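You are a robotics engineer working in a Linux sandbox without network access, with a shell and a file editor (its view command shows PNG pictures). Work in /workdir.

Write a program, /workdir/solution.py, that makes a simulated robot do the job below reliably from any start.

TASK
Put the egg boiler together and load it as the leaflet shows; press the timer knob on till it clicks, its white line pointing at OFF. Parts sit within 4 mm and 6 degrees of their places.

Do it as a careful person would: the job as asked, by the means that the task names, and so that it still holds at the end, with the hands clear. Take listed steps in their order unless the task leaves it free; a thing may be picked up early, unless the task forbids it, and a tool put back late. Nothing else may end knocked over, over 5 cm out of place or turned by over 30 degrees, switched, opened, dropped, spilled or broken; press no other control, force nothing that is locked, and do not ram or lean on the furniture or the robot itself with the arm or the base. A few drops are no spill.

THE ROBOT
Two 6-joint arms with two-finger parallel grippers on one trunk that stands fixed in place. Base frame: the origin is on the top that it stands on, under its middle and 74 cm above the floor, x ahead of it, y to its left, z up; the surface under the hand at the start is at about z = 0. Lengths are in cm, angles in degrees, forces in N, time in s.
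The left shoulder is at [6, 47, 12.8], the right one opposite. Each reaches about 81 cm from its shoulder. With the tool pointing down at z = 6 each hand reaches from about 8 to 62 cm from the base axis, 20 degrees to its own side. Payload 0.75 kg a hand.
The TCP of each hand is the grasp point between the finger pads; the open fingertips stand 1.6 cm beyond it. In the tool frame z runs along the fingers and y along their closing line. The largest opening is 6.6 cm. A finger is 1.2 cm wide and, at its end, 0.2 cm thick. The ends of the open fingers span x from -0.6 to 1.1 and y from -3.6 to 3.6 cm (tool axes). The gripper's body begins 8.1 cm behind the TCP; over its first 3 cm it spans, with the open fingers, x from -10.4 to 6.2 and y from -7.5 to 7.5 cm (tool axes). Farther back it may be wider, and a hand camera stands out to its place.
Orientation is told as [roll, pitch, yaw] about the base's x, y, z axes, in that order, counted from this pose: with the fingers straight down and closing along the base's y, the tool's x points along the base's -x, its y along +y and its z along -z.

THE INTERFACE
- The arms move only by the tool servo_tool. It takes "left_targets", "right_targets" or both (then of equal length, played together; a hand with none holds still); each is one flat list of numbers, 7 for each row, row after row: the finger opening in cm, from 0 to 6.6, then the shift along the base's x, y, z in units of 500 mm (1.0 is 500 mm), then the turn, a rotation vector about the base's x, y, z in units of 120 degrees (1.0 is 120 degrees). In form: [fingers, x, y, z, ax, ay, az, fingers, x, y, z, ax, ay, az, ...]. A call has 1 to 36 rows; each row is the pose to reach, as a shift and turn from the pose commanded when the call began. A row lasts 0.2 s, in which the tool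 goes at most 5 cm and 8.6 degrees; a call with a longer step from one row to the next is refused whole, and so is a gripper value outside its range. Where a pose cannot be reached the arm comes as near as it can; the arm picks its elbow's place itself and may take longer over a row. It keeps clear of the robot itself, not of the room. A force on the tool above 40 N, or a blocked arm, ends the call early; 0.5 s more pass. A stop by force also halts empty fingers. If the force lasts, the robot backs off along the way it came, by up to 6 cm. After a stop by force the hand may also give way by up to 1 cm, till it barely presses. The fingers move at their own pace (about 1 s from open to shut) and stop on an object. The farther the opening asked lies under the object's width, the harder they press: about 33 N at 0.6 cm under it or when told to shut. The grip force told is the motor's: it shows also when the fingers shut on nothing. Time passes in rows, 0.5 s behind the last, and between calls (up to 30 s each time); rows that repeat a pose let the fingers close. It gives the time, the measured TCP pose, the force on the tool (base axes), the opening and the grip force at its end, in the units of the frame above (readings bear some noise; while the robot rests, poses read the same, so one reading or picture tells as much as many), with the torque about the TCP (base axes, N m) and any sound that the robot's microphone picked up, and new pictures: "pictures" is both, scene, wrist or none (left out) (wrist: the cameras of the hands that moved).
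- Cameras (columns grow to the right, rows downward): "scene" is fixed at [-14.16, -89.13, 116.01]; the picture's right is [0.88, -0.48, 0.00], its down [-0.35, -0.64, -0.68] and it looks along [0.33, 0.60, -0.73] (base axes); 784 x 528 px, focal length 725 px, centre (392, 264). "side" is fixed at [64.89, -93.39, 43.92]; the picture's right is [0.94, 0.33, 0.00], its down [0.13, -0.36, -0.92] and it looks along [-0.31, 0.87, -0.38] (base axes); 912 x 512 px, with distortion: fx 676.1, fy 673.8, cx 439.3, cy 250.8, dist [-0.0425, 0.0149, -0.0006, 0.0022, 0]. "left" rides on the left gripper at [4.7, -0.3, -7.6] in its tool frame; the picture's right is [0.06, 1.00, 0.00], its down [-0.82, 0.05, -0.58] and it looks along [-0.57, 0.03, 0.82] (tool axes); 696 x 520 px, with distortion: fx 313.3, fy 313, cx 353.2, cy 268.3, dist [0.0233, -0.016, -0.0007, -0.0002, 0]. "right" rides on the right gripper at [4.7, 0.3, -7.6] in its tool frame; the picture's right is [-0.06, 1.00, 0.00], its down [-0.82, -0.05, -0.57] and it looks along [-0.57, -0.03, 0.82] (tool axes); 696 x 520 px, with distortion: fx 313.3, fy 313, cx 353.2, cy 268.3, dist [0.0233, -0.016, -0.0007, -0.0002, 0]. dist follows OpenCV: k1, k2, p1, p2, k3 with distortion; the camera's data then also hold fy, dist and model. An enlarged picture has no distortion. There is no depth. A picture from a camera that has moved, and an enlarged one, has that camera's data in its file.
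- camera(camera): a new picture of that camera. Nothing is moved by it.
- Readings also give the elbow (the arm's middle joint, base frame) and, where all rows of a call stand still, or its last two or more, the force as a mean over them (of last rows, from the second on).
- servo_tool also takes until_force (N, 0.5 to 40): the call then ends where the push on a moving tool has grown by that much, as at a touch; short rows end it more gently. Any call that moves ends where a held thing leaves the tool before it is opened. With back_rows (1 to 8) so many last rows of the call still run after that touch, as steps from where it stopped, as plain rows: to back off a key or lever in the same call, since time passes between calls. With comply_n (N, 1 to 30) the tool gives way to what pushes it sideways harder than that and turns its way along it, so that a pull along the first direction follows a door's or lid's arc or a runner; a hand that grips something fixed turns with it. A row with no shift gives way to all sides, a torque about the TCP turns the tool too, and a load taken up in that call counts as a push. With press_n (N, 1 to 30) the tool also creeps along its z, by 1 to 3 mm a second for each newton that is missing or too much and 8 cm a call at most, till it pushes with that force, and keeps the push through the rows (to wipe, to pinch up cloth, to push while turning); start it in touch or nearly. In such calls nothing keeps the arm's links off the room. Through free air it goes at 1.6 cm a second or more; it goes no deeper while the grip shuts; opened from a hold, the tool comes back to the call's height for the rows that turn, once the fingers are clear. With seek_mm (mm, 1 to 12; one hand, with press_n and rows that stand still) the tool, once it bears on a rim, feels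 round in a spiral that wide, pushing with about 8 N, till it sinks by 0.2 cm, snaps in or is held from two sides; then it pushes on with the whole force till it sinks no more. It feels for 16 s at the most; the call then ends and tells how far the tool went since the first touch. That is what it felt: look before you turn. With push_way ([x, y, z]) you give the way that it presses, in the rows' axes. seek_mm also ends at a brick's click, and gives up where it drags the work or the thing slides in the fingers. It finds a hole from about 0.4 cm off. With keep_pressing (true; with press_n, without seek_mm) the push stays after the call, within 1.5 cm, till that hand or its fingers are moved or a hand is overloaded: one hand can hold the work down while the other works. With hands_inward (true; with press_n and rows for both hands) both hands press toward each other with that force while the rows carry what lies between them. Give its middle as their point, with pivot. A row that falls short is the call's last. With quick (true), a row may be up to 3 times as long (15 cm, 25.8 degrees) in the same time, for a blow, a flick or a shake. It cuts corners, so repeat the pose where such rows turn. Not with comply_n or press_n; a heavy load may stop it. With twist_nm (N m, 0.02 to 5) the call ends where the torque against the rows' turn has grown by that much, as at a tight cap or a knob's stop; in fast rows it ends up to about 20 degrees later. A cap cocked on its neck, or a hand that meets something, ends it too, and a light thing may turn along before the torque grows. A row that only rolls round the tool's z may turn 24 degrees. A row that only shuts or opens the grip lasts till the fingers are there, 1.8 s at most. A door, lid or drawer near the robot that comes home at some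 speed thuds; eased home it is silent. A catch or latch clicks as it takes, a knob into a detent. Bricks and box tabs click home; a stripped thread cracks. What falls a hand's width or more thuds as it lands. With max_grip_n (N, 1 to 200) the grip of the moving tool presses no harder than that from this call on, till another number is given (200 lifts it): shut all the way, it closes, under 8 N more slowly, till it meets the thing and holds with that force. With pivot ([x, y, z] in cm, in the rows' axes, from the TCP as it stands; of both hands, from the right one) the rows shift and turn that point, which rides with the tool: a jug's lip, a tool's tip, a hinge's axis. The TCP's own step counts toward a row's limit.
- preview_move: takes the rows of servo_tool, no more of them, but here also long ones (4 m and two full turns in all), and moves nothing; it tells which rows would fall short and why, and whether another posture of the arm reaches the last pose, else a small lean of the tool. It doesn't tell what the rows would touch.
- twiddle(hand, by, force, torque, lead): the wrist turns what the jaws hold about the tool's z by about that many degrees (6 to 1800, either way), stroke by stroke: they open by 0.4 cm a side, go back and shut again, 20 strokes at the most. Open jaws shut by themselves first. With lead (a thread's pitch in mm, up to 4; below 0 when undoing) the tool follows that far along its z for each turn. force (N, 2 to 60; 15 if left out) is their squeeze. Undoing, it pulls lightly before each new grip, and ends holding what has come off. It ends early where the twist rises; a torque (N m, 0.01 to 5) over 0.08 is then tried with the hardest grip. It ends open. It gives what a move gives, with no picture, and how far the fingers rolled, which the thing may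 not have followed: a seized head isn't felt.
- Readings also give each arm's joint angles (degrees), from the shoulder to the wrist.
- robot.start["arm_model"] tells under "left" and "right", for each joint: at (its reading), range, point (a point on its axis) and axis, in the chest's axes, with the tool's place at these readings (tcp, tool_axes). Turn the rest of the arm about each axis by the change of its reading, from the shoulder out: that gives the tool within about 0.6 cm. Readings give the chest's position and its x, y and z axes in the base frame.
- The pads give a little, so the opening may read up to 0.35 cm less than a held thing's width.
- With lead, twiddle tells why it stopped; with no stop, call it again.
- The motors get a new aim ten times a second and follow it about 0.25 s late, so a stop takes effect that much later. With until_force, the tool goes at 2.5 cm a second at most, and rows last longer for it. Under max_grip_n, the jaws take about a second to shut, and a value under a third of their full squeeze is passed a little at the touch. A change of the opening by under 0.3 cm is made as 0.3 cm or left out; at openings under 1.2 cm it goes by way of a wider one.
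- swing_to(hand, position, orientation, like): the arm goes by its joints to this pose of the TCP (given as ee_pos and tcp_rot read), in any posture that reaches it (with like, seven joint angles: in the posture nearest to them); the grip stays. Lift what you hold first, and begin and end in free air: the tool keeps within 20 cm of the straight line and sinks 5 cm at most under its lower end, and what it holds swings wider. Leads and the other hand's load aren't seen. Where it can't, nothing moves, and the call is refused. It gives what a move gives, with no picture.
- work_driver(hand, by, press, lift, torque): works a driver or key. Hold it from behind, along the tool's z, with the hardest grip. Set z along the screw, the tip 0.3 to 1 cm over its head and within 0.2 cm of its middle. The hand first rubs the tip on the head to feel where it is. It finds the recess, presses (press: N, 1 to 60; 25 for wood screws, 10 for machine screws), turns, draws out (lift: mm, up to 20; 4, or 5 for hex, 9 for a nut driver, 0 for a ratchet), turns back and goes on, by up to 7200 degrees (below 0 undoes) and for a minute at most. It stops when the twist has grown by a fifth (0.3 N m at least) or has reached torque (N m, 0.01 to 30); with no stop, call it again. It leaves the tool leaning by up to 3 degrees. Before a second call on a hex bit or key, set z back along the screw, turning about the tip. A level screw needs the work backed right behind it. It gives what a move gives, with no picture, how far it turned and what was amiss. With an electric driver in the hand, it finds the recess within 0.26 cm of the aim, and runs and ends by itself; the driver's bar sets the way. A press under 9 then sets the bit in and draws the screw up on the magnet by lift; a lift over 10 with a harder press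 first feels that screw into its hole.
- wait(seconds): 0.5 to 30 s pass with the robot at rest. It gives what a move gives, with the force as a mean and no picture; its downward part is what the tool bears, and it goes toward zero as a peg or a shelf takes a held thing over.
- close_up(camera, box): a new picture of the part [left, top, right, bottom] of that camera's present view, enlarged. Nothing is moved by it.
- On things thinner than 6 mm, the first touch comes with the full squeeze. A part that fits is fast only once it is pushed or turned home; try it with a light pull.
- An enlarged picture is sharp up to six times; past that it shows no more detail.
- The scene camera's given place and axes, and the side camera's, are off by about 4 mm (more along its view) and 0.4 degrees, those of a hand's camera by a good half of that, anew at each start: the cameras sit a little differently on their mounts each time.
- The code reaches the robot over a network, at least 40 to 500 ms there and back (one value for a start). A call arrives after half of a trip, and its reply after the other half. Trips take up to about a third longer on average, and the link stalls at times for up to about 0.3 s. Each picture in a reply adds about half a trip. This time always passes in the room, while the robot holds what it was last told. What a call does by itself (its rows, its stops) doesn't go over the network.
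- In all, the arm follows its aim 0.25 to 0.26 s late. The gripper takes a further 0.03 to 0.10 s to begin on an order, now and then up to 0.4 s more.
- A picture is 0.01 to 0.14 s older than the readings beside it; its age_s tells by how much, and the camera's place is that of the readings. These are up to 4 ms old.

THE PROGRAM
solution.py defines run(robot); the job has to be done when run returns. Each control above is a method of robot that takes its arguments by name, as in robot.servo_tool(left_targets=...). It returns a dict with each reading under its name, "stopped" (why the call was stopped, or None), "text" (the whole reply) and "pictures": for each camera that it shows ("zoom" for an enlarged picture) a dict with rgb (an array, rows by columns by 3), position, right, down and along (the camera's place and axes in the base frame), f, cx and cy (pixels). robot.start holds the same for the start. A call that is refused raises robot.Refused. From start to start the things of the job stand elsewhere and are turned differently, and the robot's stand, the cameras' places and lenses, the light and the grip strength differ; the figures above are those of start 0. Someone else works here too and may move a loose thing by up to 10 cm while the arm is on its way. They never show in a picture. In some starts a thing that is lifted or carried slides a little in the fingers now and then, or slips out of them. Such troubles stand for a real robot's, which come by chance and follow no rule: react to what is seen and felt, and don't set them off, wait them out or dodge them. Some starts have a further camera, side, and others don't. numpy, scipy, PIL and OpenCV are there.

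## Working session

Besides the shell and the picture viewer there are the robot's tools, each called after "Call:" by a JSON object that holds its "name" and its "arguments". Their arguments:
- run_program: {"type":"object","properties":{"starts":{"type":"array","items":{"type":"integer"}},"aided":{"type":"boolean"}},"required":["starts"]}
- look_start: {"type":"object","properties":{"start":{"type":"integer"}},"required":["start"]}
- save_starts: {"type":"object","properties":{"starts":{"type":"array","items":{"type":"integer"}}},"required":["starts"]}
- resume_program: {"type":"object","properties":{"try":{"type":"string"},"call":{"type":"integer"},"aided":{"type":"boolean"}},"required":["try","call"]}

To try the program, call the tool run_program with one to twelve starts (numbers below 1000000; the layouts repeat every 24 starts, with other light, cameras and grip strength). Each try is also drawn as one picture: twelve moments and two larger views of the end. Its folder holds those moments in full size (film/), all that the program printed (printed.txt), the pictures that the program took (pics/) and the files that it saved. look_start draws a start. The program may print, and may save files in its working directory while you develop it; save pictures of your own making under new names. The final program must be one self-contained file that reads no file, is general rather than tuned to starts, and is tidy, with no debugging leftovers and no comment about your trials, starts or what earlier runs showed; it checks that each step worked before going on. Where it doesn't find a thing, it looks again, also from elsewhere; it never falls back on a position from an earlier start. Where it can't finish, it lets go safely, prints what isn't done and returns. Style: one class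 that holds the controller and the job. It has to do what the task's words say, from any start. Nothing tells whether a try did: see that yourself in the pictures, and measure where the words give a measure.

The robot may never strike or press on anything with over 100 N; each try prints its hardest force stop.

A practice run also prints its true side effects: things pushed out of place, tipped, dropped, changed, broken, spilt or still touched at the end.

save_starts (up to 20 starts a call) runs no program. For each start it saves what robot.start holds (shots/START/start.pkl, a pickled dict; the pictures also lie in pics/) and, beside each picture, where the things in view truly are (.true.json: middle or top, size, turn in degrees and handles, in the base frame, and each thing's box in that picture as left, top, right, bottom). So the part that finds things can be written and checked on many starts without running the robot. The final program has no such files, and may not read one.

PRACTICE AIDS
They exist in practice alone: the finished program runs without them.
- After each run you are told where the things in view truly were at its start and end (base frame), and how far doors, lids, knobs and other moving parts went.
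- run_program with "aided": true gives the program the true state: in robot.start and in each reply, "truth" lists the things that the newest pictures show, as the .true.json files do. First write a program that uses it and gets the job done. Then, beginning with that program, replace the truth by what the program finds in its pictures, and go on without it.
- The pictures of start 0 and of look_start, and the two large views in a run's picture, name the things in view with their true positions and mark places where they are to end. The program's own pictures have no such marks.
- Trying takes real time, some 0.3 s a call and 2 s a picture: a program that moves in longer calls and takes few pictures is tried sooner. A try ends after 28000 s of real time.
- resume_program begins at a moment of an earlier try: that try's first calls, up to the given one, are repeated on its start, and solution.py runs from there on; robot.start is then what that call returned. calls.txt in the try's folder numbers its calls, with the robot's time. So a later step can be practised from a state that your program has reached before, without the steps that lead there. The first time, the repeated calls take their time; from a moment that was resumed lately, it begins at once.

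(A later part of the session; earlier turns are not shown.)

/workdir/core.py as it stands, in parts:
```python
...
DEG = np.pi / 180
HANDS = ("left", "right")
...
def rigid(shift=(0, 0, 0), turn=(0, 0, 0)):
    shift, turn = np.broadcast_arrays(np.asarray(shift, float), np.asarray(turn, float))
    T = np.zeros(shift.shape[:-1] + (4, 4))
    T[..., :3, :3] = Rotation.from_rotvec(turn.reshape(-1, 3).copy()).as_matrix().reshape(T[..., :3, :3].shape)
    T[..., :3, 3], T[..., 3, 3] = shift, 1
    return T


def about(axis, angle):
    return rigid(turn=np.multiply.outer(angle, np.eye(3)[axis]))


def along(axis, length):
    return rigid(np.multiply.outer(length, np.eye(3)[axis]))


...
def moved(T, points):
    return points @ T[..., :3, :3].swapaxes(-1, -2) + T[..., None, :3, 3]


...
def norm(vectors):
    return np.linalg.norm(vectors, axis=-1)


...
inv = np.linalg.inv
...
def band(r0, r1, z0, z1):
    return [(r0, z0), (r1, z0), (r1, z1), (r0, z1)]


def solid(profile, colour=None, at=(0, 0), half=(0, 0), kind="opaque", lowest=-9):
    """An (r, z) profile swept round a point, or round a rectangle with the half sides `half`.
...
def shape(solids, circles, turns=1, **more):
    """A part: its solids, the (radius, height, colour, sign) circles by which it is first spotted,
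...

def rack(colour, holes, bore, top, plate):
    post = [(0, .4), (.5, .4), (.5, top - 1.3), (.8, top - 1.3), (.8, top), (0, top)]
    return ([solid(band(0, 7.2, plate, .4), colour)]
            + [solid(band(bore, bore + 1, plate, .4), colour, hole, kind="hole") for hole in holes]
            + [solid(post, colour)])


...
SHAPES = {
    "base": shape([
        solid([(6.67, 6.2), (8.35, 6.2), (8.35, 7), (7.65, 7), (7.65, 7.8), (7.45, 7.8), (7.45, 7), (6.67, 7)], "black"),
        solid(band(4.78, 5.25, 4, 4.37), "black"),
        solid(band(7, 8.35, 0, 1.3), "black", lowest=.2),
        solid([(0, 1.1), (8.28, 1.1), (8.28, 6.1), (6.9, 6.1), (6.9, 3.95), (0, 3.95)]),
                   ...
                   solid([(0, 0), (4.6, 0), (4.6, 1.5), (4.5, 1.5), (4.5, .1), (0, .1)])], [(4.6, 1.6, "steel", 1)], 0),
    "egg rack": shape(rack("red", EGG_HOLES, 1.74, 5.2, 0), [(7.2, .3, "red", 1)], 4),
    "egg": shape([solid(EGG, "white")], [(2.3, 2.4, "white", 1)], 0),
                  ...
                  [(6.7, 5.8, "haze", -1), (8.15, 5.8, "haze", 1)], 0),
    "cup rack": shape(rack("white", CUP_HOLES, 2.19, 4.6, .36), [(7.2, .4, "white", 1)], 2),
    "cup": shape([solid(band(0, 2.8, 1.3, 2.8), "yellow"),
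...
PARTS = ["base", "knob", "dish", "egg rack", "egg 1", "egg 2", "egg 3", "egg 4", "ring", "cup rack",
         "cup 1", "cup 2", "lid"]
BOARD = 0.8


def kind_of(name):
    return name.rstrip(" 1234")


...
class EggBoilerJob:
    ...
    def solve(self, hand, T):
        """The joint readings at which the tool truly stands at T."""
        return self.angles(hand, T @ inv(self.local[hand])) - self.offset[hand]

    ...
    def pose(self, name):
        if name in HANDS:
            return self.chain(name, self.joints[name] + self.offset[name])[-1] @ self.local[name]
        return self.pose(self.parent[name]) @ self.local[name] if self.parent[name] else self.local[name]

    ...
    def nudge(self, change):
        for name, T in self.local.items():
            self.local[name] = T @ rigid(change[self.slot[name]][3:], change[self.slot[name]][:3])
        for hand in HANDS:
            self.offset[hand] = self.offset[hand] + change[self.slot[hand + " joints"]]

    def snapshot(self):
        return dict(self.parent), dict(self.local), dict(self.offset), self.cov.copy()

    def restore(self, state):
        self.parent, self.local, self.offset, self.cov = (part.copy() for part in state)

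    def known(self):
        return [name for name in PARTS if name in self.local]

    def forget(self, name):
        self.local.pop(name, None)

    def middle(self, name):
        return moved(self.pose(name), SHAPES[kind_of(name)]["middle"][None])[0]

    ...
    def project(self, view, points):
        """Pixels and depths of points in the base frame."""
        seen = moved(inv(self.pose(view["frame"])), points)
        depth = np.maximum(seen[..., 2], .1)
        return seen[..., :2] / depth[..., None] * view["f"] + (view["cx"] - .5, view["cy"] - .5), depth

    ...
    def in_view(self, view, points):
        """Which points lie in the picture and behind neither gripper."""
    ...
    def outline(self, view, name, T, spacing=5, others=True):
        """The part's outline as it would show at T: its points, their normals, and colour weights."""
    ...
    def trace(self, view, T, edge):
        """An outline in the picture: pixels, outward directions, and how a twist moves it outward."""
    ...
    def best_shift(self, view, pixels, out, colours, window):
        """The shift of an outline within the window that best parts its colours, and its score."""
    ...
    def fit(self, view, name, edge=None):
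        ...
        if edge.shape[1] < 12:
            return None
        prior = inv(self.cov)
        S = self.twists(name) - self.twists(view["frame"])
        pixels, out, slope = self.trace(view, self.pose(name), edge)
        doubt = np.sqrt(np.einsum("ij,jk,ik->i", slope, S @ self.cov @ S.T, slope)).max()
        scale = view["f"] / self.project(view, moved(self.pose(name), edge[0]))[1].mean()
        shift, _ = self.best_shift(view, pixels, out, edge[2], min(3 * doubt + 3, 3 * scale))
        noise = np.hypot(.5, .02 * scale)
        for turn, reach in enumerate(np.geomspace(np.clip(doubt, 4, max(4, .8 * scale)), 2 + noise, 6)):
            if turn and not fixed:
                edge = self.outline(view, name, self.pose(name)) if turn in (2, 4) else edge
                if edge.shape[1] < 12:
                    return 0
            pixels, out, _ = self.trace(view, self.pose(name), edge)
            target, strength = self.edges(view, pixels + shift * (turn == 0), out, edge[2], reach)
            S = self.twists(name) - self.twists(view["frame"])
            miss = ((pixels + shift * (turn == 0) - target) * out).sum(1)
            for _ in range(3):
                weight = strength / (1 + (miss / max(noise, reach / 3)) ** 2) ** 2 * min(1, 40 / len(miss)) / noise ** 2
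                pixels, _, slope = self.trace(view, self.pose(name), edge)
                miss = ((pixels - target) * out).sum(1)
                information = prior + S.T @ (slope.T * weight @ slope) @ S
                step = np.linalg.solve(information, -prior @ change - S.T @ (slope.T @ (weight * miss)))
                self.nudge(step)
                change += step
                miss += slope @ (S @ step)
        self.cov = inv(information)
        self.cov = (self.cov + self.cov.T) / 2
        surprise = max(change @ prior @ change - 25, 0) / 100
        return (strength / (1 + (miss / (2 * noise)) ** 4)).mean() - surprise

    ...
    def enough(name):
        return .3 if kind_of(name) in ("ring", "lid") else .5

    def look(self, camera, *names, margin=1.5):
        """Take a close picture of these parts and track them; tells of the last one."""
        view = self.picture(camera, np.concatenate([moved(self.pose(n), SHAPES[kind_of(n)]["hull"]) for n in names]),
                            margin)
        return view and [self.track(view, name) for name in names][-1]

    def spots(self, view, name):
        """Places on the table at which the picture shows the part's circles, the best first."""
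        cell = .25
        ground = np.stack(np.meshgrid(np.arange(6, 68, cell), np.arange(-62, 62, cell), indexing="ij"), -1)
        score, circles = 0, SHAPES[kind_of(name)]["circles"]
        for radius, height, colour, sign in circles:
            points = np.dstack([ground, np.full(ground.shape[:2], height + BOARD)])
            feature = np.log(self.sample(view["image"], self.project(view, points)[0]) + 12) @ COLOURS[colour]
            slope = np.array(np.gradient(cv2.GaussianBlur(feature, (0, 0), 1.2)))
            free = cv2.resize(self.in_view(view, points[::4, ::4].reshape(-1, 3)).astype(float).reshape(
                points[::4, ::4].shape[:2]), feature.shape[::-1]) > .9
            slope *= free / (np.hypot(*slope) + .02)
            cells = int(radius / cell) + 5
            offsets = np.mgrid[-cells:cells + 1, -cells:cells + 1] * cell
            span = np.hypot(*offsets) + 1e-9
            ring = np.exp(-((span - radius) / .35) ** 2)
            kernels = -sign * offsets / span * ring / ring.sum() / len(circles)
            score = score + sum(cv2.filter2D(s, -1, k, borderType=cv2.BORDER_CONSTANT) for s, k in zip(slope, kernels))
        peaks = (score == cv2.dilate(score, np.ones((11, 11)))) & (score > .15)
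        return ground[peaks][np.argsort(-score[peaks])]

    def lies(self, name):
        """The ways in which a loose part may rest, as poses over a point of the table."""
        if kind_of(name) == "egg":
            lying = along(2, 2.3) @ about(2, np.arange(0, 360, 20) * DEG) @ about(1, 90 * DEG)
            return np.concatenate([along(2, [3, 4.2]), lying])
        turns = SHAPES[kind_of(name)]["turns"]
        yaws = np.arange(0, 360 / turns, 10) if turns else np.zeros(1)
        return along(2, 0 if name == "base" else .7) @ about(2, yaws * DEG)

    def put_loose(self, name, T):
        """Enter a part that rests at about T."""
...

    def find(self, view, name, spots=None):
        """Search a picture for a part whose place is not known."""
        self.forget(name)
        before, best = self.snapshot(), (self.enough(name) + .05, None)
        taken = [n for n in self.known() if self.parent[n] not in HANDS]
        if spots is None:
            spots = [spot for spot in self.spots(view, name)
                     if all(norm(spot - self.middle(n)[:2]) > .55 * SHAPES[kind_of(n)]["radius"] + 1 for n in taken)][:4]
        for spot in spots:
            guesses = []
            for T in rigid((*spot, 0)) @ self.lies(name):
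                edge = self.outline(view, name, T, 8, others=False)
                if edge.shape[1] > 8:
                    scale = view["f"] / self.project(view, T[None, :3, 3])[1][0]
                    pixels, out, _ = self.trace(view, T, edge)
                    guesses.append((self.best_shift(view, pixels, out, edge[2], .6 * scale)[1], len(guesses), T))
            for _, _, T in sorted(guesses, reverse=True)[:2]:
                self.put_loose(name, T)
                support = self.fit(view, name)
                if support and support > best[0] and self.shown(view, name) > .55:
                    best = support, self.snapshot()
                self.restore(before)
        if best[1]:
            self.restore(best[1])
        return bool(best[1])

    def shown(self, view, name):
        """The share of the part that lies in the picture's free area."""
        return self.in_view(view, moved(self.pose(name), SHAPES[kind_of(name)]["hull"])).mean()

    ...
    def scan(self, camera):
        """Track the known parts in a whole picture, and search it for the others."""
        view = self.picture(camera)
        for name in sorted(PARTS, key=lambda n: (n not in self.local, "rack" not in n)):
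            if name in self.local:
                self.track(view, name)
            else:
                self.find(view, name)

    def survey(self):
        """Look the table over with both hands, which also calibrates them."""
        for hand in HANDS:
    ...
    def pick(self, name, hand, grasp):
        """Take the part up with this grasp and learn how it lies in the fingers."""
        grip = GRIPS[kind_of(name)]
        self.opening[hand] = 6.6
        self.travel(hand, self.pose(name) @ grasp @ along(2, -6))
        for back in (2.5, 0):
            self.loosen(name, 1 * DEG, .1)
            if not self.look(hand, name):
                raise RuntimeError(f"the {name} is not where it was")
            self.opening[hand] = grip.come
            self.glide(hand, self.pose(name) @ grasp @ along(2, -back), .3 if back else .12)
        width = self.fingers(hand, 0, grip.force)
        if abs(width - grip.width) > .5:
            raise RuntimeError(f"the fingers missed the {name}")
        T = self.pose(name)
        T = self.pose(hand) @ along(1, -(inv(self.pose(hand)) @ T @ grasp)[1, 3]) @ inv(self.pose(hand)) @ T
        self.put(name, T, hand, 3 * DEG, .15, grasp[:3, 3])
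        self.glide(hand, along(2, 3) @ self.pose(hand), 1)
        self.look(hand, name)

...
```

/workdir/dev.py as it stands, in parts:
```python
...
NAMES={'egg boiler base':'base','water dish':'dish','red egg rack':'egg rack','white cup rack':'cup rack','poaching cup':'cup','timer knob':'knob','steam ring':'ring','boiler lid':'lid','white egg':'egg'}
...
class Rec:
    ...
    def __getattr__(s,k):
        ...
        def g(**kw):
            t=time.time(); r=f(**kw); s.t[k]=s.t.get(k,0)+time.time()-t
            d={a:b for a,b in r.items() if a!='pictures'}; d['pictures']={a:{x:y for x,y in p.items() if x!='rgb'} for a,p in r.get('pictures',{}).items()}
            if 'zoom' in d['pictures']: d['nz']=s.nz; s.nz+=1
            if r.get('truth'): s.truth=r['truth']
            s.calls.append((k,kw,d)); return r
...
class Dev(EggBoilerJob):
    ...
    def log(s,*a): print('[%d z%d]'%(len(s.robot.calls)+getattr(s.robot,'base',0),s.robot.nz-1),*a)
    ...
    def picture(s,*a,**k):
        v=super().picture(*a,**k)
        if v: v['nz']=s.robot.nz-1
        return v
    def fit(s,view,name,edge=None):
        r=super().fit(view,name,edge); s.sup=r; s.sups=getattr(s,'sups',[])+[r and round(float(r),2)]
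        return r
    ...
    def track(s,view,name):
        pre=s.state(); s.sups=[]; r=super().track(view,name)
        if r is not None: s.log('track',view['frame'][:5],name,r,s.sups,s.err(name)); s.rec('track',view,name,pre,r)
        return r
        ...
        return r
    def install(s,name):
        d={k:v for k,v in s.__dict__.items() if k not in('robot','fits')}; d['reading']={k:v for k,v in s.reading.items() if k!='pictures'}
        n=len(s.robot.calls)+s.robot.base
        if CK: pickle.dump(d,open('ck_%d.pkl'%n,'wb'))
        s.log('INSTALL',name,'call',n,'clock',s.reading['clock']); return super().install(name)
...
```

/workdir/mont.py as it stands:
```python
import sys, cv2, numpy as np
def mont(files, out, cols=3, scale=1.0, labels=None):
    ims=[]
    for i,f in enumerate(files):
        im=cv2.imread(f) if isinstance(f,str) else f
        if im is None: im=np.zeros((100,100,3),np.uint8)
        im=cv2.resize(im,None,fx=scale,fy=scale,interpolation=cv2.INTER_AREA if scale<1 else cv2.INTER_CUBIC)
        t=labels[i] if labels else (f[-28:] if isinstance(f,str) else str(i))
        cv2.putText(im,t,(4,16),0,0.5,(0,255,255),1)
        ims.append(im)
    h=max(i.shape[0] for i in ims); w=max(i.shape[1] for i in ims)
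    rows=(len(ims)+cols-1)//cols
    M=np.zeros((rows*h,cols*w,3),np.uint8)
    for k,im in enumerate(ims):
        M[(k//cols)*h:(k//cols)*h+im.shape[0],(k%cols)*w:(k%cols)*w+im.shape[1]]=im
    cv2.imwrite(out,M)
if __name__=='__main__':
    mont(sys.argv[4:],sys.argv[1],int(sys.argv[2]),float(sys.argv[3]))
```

```bash
cd /workdir; grep -v '^ *$' runs/008_start12/printed.txt | cut -c1-200; python3 rep.py 8 3 9 10 11 12p
```

```text
[1 z-1] travel left [25.98 43.   27.79] q [-11. -17.  95.  -1. 102.  -0.] miss [ 0.1   0.17 -0.45] 2.6s
[2 z-1] travel right [ 25.98 -43.    27.79] q [ 10. -17.  94.   1. 102.  -1.] miss [ 0.04  0.02 -0.83] 3.6s
[3 z-1] travel left [27.23 22.2  29.64] q [-49.  14.  64.  -0. 113.   1.] miss [-0.09  0.06  0.24] 2.8s
[4 z0] fingers left True 0.88 [-0.01 -0.06 -0.2 ] [-0.03 -0.06  0.07]
[5 z1] find left  egg rack True [0.94, 0.94, 0.07, 0.11, 0.06, 0.09, 0.08, 0.08] err [ 0.03 -0.32 -0.02] tilt 0.1/0 yaw -3.6
[5 z1] find left  cup rack False [0.38, 0.37, 0.24, 0.24, 0.2, 0.2, 0.21, 0.23] 
[5 z1] find left  base True [0.87, 0.87, 0.16, 0.14, 0.2, 0.2, 0.82, 0.81] err [-0.99 -0.49 -0.  ] tilt 0.0/0 yaw -9.1
[5 z1] find left  knob True [0.75, 0.53, 0.18, 0.19, 0.27, 0.18, 0.18, 0.38] err [-1.73 -2.09 -0.21] tilt 0.0/0 yaw 124.9
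[5 z1] find left  egg 1 True [0.85, 0.85, 0.81, 0.81, 0.88, 0.88, None, None] err [0.53 0.22 0.12] tilt 1.1/0
[5 z1] find left  egg 2 True [0.85, 0.85, 0.81, 0.81, None, None, 0.37, 0.37] err [ 0.74 -0.15 -0.13] tilt 1.5/0
[5 z1] find left  egg 3 True [0.81, 0.81, None, None, 0.34, 0.4, 0.2, 0.2] err [ 1.19 -0.08 -0.09] tilt 0.5/0
[5 z1] find left  egg 4 False [None, None, 0.38, 0.37, 0.21, 0.21, 0.21, 0.13] 
[5 z1] find left  cup 1 True [0.91, 0.86, 0.15, 0.26] err [ 0.12 -0.74 -0.25] tilt 0.0/0
[5 z1] find left  cup 2 True [0.86, 0.23, 0.15, 0.24] err [ 0.16 -1.16 -0.23] tilt 0.0/0
[6 z1] travel left [25.3  39.09 29.34] q [-15.  -8.  88.  -9. 114. -35.] miss [0.14 0.01 0.01] 10.6s
[7 z2] track left  egg rack True [0.91] err [ 0.05 -0.23  0.22] tilt 0.2/0 yaw -0.9
[7 z2] track left  egg 1 True [0.86] err [ 0.2  -0.16  0.07] tilt 1.2/0
[7 z2] track left  egg 2 True [0.84] err [ 0.3  -0.29 -0.05] tilt 1.5/0
[7 z2] track left  egg 3 True [0.85] err [ 0.48 -0.29 -0.12] tilt 0.9/0
[7 z2] find left  egg 4 True [0.87, 0.87, 0.23, 0.23, 0.23, 0.29, 0.27, 0.19] err [ 0.4  -0.15  0.07] tilt 3.1/0
[7 z2] find left  ring True [0.47, 0.1, 0.11, 0.11] err [ 0.78 -0.57  0.05] tilt 2.1/4
[8 z2] travel left [43.77 40.68 28.99] q [ -9.  18.  60.  -0. 104.  53.] miss [-0.07 -0.04  0.42] 6.5s
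[9 z3] track left  egg rack True [0.83] err [-0.   -0.26  0.24] tilt 0.3/0 yaw -0.3
[9 z3] track left  base True [0.68] err [ 0.01 -0.24  0.  ] tilt 0.0/0 yaw -6.8
[9 z3] track left  egg 1 True [0.73] err [ 0.12 -0.13  0.09] tilt 0.8/0
[9 z3] track left  egg 2 True [0.77] err [ 0.09 -0.21 -0.05] tilt 1.1/0
[9 z3] track left  egg 3 True [0.84] err [ 0.27 -0.17 -0.12] tilt 1.4/0
[9 z3] track left  ring True [0.54] err [ 0.39 -0.16 -0.19] tilt 2.8/4
[9 z3] track left  cup 1 True [0.85] err [ 0.26 -0.41 -0.06] tilt 0.1/0
[9 z3] track left  cup 2 True [0.77] err [ 0.31 -0.43 -0.05] tilt 0.1/0
[9 z3] find left  lid True [0.24, 0.17, 0.61, 0.19] err [ 0.34 -0.97  0.1 ] tilt 5.1/4
[10 z3] travel left [36.4  22.72 27.65] q [-38.  11.  71.   1.  89.   4.] miss [-0.27 -0.21  0.65] 4.3s
[11 z4] track left  egg rack True [0.9] err [ 0.16 -0.28  0.11] tilt 0.2/0 yaw 0.2
[11 z4] track left  base True [0.65] err [ 0.26 -0.08 -0.01] tilt 0.1/0 yaw -9.5
[11 z4] track left  ring True [0.4] err [ 0.42 -0.19 -0.15] tilt 3.6/4
[11 z4] track left  cup 1 True [0.91] err [ 0.34 -0.46 -0.04] tilt 0.1/0
[11 z4] track left  cup 2 True [0.89] err [ 0.44 -0.43 -0.04] tilt 0.2/0
[12 z4] travel left [27.9   7.25 27.64] q [-63.  24.  54.   4.  93. -16.] miss [ 0.06 -0.1   0.15] 3.7s
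[13 z5] track left  egg rack True [0.93] err [ 0.18 -0.27  0.24] tilt 0.2/0 yaw 0.2
[13 z5] track left  base True [0.79] err [ 0.02 -0.17 -0.01] tilt 0.1/0 yaw -10.1
[13 z5] track left  knob True [0.68] err [ 0.28 -1.2  -0.32] tilt 0.0/0 yaw 119.3
[13 z5] track left  cup 1 True [0.87] err [ 0.14 -0.53 -0.01] tilt 0.3/0
[13 z5] track left  cup 2 True [0.84] err [ 0.24 -0.58 -0.04] tilt 0.2/0
[13 z5] track left  lid True [0.75] err [ 0.06 -1.7  -0.1 ] tilt 3.9/4
[14 z5] travel left [25.98 43.   27.79] q [-11. -18.  96.   0. 102.   2.] miss [ 0.43  0.14 -0.54] 4.8s
[15 z5] travel right [ 27.18 -22.21  29.62] q [ 49.  13.  64.  -0. 113.  -1.] miss [-0.21  0.01  0.24] 2.8s
[16 z6] fingers right True 0.86 [-0.   -0.09  0.28] [-0.06 -0.    0.16]
[17 z7] track right egg rack True [0.86] err [ 0.05 -0.37  0.17] tilt 0.3/0 yaw -0.1
[17 z7] track right base True [0.81] err [ 0.11 -0.12 -0.  ] tilt 0.1/0 yaw -10.1
[17 z7] track right knob True [0.77] err [ 0.2  -0.98 -0.21] tilt 0.0/0 yaw 119.2
[17 z7] track right ring False [0.17] err [ 0.4  -0.29 -0.17] tilt 3.5/4
[17 z7] track right cup 1 True [0.63] err [ 0.18 -0.48 -0.04] tilt 0.3/0
[17 z7] track right cup 2 True [0.78] err [ 0.27 -0.56 -0.07] tilt 0.1/0
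[17 z7] track right lid True [0.67] err [-0.04 -1.11  0.04] tilt 4.0/4
[17 z7] find right cup rack True [0.69, 0.69, 0.16, 0.17, 0.15, 0.12, 0.13, 0.15] err [-0.19 -0.82  0.7 ] tilt 0.0/0 yaw -0.9
[17 z7] find right dish False [0.2, 0.46, 0.23, 0.11] 
[18 z7] travel right [ 25.44 -38.96  29.78] q [ 16.  -7.  86.  10. 114.  36.] miss [ 0.01 -0.14 -0.1 ] 5.4s
[19 z8] track right cup rack True [0.67] err [-0.03 -0.71  0.65] tilt 0.0/0 yaw -0.8
[19 z8] track right lid True [0.64] err [ 0.21 -0.78  0.08] tilt 4.0/4
[19 z8] find right dish False [0.54, 0.15, 0.13, 0.22] 
[20 z8] travel right [ 43.6  -40.52  29.47] q [  9.  18.  59.   2. 104. -49.] miss [-0.01  0.1   0.41] 4.7s
[21 z9] track right cup rack True [0.67] err [ 0.1  -0.65  0.57] tilt 0.2/0 yaw -1.0
[21 z9] track right base True [0.68] err [ 0.26  0.06 -0.01] tilt 0.1/0 yaw -10.0
[21 z9] track right knob False [0.4] err [ 0.38 -0.6  -0.14] tilt 0.0/0 yaw 119.2
[21 z9] track right ring False [0.19] err [ 0.46 -0.07 -0.1 ] tilt 3.4/4
[21 z9] track right cup 2 False [0.44] err [ 0.38 -0.27 -0.  ] tilt 0.2/0
[21 z9] track right lid True [0.69] err [-0.01 -0.8   0.06] tilt 4.1/4
[22 z9] travel right [ 36.16 -22.53  28.1 ] q [39. 12. 70.  2. 89.  1.] miss [-0.23  0.15  0.61] 3.2s
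[23 z10] track right cup rack True [0.77] err [-0.01 -0.59  0.43] tilt 0.5/0 yaw -1.2
[23 z10] track right base True [0.67] err [ 0.16  0.08 -0.01] tilt 0.1/0 yaw -10.2
[23 z10] track right knob True [0.68] err [ 0.22 -0.61 -0.19] tilt 0.1/0 yaw 119.7
[23 z10] track right lid True [0.67] err [ 0.01 -0.77  0.04] tilt 4.0/4
[24 z10] travel right [27.65 -7.07 28.1 ] q [63. 26. 51. -2. 95. 20.] miss [-0.03  0.1  -0.  ] 2.9s
[25 z11] track right egg rack True [0.86] err [ 0.2 -0.1  0.1] tilt 0.4/0 yaw 0.1
[25 z11] track right cup rack True [0.88] err [ 0.03 -0.52  0.35] tilt 0.4/0 yaw -1.3
[25 z11] track right base True [0.75] err [ 0.2   0.14 -0.01] tilt 0.1/0 yaw -10.2
[25 z11] track right knob True [0.62] err [ 0.2  -0.5  -0.13] tilt 0.1/0 yaw 120.8
[25 z11] track right ring False [0.25] err [ 0.45 -0.05 -0.05] tilt 3.4/4
[25 z11] track right cup 1 True [0.84] err [ 0.26 -0.22  0.03] tilt 0.3/0
[25 z11] track right cup 2 True [0.77] err [ 0.33 -0.24  0.03] tilt 0.2/0
[25 z11] find right dish False [0.16, 0.42, None, 0.12] 
[26 z11] travel right [ 25.98 -43.    27.79] q [ 11. -18.  95.   3. 102.   0.] miss [ 0.42 -0.01 -0.62] 4.1s
[26 z11] INSTALL knob call 26 clock 62.0
[26 z11] ROUTE knob right z [ 0. -0. -1.] y [ 0.45  0.9  -0.  ]  [ 51.5  -17.8    1.75]
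[27 z11] travel right [ 51.8  -17.94   8.97] q [32. 53. 44.  1. 84. 60.] miss [0.35 0.38 0.74] 4.1s
[28 z12] track right knob False [0.38] err [ 0.2  -0.5  -0.13] tilt 0.1/0 yaw 120.5
Traceback (most recent call last):
  File "/workdir/dev.py", line 99, in go
    try: (main or cls.run)(job)
         ~~~~~~~~~~~~~~~~~^^^^^
  File "/workdir/core.py", line 957, in run
    self.assemble()
    ~~~~~~~~~~~~~^^
  File "/workdir/core.py", line 951, in assemble
    self.install(self.next_part())
    ~~~~~~~~~~~~^^^^^^^^^^^^^^^^^^
  File "/workdir/dev.py", line 89, in install
    s.log('INSTALL',name,'call',n,'clock',s.reading['clock']); return super().install(name)
                                                                      ~~~~~~~~~~~~~~~^^^^^^
  File "/workdir/core.py", line 936, in install
    self.pick(name, hand, grasp)
    ~~~~~~~~~^^^^^^^^^^^^^^^^^^^
  File "/workdir/core.py", line 891, in pick
    raise RuntimeError(f"the {name} is not where it was")
RuntimeError: the knob is not where it was
offsets {'left': array([-0.04,  0.37, -0.79, -0.35,  0.1 , -2.5 ]), 'right': array([ 0.61, -0.5 ,  0.15, -2.13, -0.4 , -0.5 ])}
real 66 s {'servo_tool': 41, 'close_up': 9}
```

View /workdir/view/a.png

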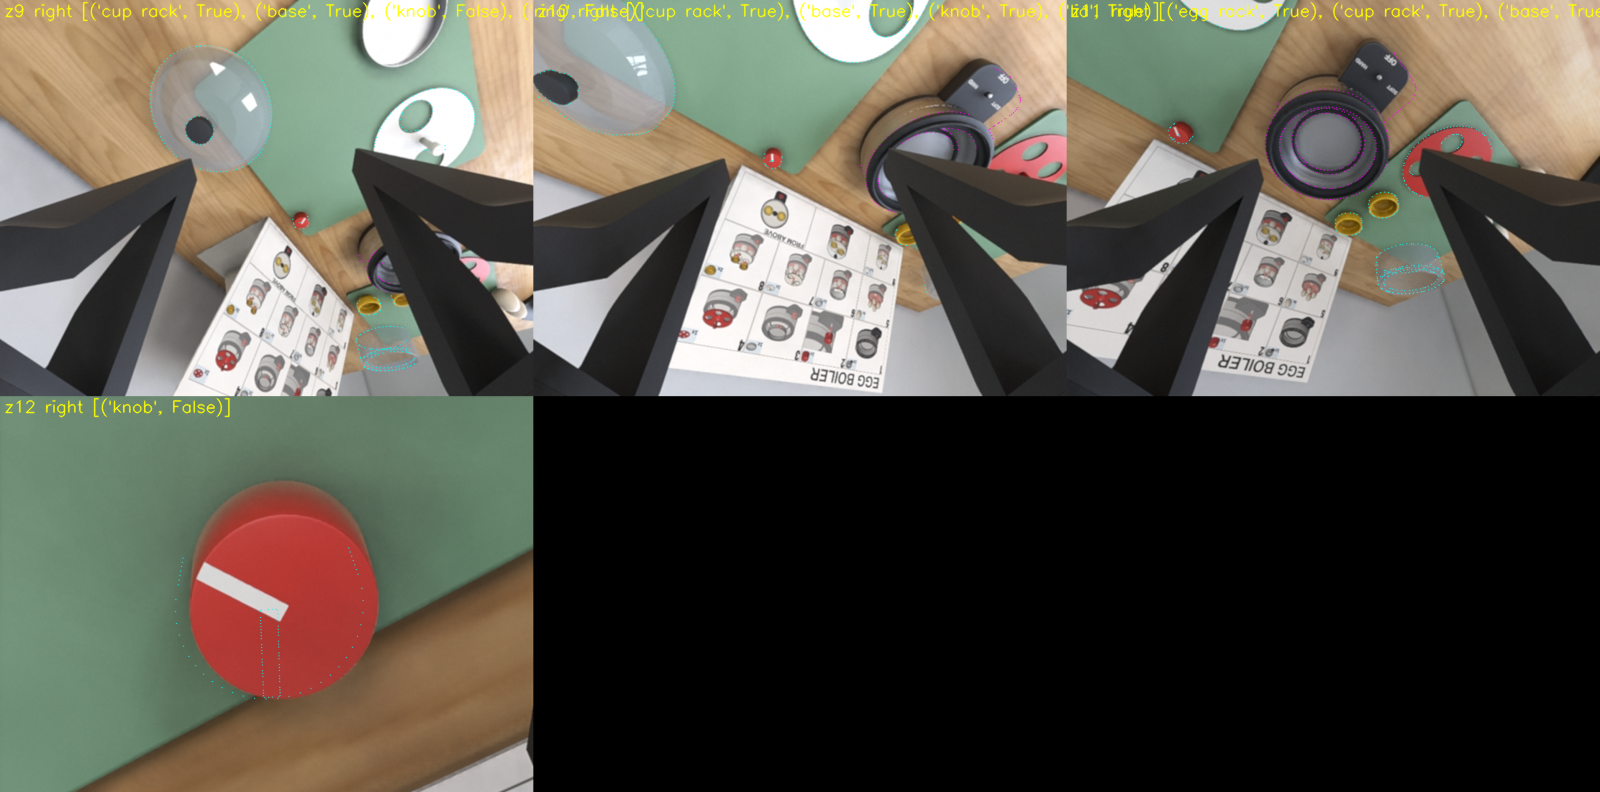

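```bash
cd /workdir; python3 - <<'EOF'
s=open('core.py').read()
s=s.replace('''def rack(colour, holes, bore, top, plate):
    post = [(0, .4), (.5, .4), (.5, top - 1.3), (.8, top - 1.3), (.8, top), (0, top)]
    return ([solid(band(0, 7.2, plate, .4), colour)]
            + [solid(band(bore, bore + 1, plate, .4), colour, hole, kind="hole") for hole in holes]
''','''def rack(colour, holes, bore, top, lowest):
    post = [(0, .4), (.5, .4), (.5, top - 1.3), (.8, top - 1.3), (.8, top), (0, top)]
    return ([solid(band(0, 7.2, 0, .4), colour, lowest=lowest)]
            + [solid(band(bore, bore + 1, 0, .4), colour, hole, kind="hole", lowest=lowest) for hole in holes]
''')
s=s.replace('1.74, 5.2, 0)','1.74, 5.2, -1)').replace('2.19, 4.6, .36)','2.19, 4.6, .3)')
a=s.index('            miss = ((pixels + shift * (turn == 0) - target) * out).sum(1)'); b=s.index('        self.cov = inv(information)')
s=s[:a]+'''            miss = ((pixels + shift * (turn == 0) - target) * out).sum(1) - swell
            for _ in range(3):
                weight = strength / (1 + (miss / max(noise, reach / 3)) ** 2) ** 2 * min(1, 40 / len(miss)) / noise ** 2
                pixels, _, slope = self.trace(view, self.pose(name), edge)
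                miss = ((pixels - target) * out).sum(1)
                # Blur swells or shrinks a whole outline by part of a pixel; that is estimated along.
                share = weight / (weight.sum() + 1 / SWELL ** 2)
                weighed = (slope - share @ slope).T * weight
                information = prior + S.T @ (weighed @ slope) @ S
                step = np.linalg.solve(information, -prior @ change - S.T @ (weighed @ miss))
                self.nudge(step)
                change += step
                miss += slope @ (S @ step)
                swell = share @ miss
                miss -= swell
'''+s[b:]
s=s.replace("        noise = np.hypot(.5, .02 * scale)\n","        noise, swell = np.hypot(.5, .02 * scale), 0\n")
s=s.replace("BOARD = 0.8\n","BOARD = 0.8\nSWELL = 0.5\n")
s=s.replace("yaws = np.arange(0, 360 / turns, 10) if turns","yaws = np.arange(0, 360 / turns, 30 / turns) if turns")
a=s.index('    def find(self, view, name, spots=None):'); b=s.index('    def shown(self, view, name):')
s=s[:a]+'''    def likeliest(self, view, name, poses, slip):
        """These poses of the part, ordered by how well the picture shows it within `slip` cm of them."""
        scores = np.full(len(poses), -1.)
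        for i, T in enumerate(poses):
            edge = self.outline(view, name, T, 8, others=False)
            if edge.shape[1] > 8:
                scale = view["f"] / self.project(view, T[None, :3, 3])[1][0]
                pixels, out, _ = self.trace(view, T, edge)
                scores[i] = self.best_shift(view, pixels, out, edge[2], max(slip * scale, 1.5))[1]
        return poses[np.argsort(-scores)]

    def find(self, view, name, spots=None):
        """Search a picture for a part whose place is not known, at the given spots or all over it."""
        self.forget(name)
        before, best = self.snapshot(), (self.enough(name) + .05, None)
        turns, closely = SHAPES[kind_of(name)]["turns"], spots is not None
        if not closely:
            taken = [n for n in self.known() if self.parent[n] not in HANDS]
            spots = [spot for spot in self.spots(view, name)
                     if all(norm(spot - self.middle(n)[:2]) > .55 * SHAPES[kind_of(n)]["radius"] + 1 for n in taken)][:4]
        for spot in spots:
            for T in self.likeliest(view, name, rigid((*spot, 0)) @ self.lies(name), .6)[:1 if turns else 2 + 2 * closely]:
                self.put_loose(name, T)
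                support = self.fit(view, name)
                if turns and closely and support:
                    T = self.likeliest(view, name, self.pose(name) @ about(2, np.arange(0, 360 / turns, 3) * DEG), .1)[0]
                    self.restore(before)
                    self.put_loose(name, T)
                    support = self.fit(view, name)
                if support and support > best[0] and self.shown(view, name) > .85:
                    best = support, self.snapshot()
                self.restore(before)
        if best[1]:
            self.restore(best[1])
        return bool(best[1])

'''+s[b:]
a=s.index('    def look(self, camera'); b=s.index('    def spots(self, view, name):')
s=s[:a]+'''    def hull(self, *names):
        return np.concatenate([moved(self.pose(name), SHAPES[kind_of(name)]["hull"]) for name in names])

    def look(self, camera, *names):
        """Take a close picture of these parts and track them; tells of the last one."""
        view = self.picture(camera, self.hull(*names))
        return view and [self.track(view, name) for name in names][-1]

    def discover(self, view, name):
        """Search a whole picture for the part, and make sure of it in a close one."""
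        before = self.snapshot()
        if not self.find(view, name):
            return False
        close, spot = self.picture(view["frame"].split()[0], self.hull(name)), self.pose(name)[:2, 3]
        self.restore(before)
        return self.find(close, name, [spot])

'''+s[b:]
s=s.replace('''        return self.in_view(view, moved(self.pose(name), SHAPES[kind_of(name)]["hull"])).mean()''','''        return self.in_view(view, self.hull(name)).mean()''')
s=s.replace('''            else:
                self.find(view, name)

    def survey''','''            else:
                self.discover(view, name)

    def survey''')
s=s.replace('''            if not self.look(hand, name):
                raise RuntimeError(f"the {name} is not where it was")
''','''            if not self.look(hand, name):
                raise RuntimeError(f"the {name} is not where it was")
''')
open('core.py','w').write(s)
s=open('dev.py').read()
s=s.replace('''    def install(s,name):
''','''    def survey(s):
        super().survey()
        for n in PARTS:
            if n not in s.local:
                s.log('MISSING',n)
                for t in s.robot.alltruth.values():
                    if NAMES.get(t['name'])==kind_of(n) and all(norm(s.middle(m)-t['centre'])>2.5 for m in s.known()):
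                        s.put_loose(n,rigid(t['centre'])@along(2,-t['size'][2]/2*(kind_of(n)!='egg'))@about(2,(t['yaw']-90)*DEG)); break
    def install(s,name):
''')
s=s.replace("s.t={}\n","s.t={}; s.alltruth={}\n",1).replace("if r.get('truth'): s.truth=r['truth']","if r.get('truth'): s.truth=r['truth']; s.alltruth.update({(t['name'],tuple(np.round(t['centre']))):t for t in s.truth})")
open('dev.py','w').write(s)
EOF
```

```text
(no output)
```

Call:
{"name": "run_program", "arguments": {"starts": [12], "aided": true}}

```text
start 12: the program ran to its end; ended at 185 s after 112 calls; force stops 0; side effects: none; picture: runs/009_start12/film.png
truly, at the start (base frame, cm): egg boiler base middle [35.1, -0.1, 3.9], turned -86.0 degrees; water dish middle [27.3, -36.9, 1.6], turned 22.0 degrees; red egg rack middle [29.5, 19.2, 3.4], turned -90.0 degrees; white egg middle [19.5, 37.0, 2.9], turned 175.0 degrees; white egg middle [32.0, 40.1, 4.3], turned -90.0 degrees; white egg middle [21.5, 30.5, 3.7], turned -92.0 degrees; white egg middle [32.1, 33.3, 4.3], turned -90.0 degrees; steam ring middle [53.5, 38.8, 4.0], turned 51.0 degrees; white cup rack middle [28.3, -20.4, 3.1], turned -90.0 degrees; poaching cup middle [41.8, 16.7, 2.2], turned -119.0 degrees; poaching cup middle [50.2, 15.3, 2.2], turned -90.0 degrees; boiler lid middle [52.5, -40.8, 4.8], turned -129.0 degrees; timer knob middle [51.3, -17.3, 1.7], turned -57.0 degrees; green drying board middle [37.7, 27.7, 1.2], turned -90.0 degrees; green drying board middle [36.6, -28.5, 0.4], turned -90.0 degrees; egg boiler leaflet middle [65.7, 0.6, 13.3], turned -89.0 degrees
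truly, at the end (base frame, cm): egg boiler base middle [35.1, -0.1, 3.9], turned -86.0 degrees; water dish middle [37.6, 0.1, 4.8], turned 65.0 degrees; red egg rack middle [37.7, 0.0, 9.6], turned -54.0 degrees; white egg middle [19.5, 37.0, 2.9], turned 175.0 degrees; white egg middle [32.0, 40.1, 4.3], turned -90.0 degrees; white egg middle [21.5, 30.5, 3.7], turned -92.0 degrees; white egg middle [32.1, 33.3, 4.3], turned -90.0 degrees; steam ring middle [53.5, 38.8, 4.0], turned 51.0 degrees; white cup rack middle [28.3, -20.4, 3.1], turned -90.0 degrees; poaching cup middle [41.8, 16.7, 2.2], turned -119.0 degrees; poaching cup middle [50.2, 15.3, 2.2], turned -90.0 degrees; boiler lid middle [52.5, -40.8, 4.8], turned -129.0 degrees; timer knob middle [29.6, -7.0, 1.4], turned -129.0 degrees; egg boiler leaflet middle [65.7, 0.6, 13.3], turned -89.0 degrees; red napkin middle [30.8, -57.1, 2.1], its own corners [[31.3, -55.2, 0.1], [40.4, -59.5, 0.2], [37.2, -49.0, 0.1], [20.7, -53.4, 0.1]], 33% lying open; green drying board middle [37.7, 27.7, 1.2], turned -90.0 degrees
.route(name); A=s.pose(name)@r[1]; s.grasp=r[1]; s.log('ROUTE',name,r[0],'z',A[:3,2],'y',A[:3,1],'stop' if r[2] is not None else '',s.middle(name)); return r
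  File "/workdir/core.py", line 883, in route
    raise RuntimeError(f"no grasp brings the {name} to its place")
RuntimeError: no grasp brings the egg 2 to its place
offsets {'left': array([ 0.17,  0.44, -0.71, -0.15, -0.23, -2.69]), 'right': array([ 0.35, -0.07, -0.05, -1.9 , -0.8 , -0.96])}
real 220 s {'servo_tool': 146, 'close_up': 42}
```

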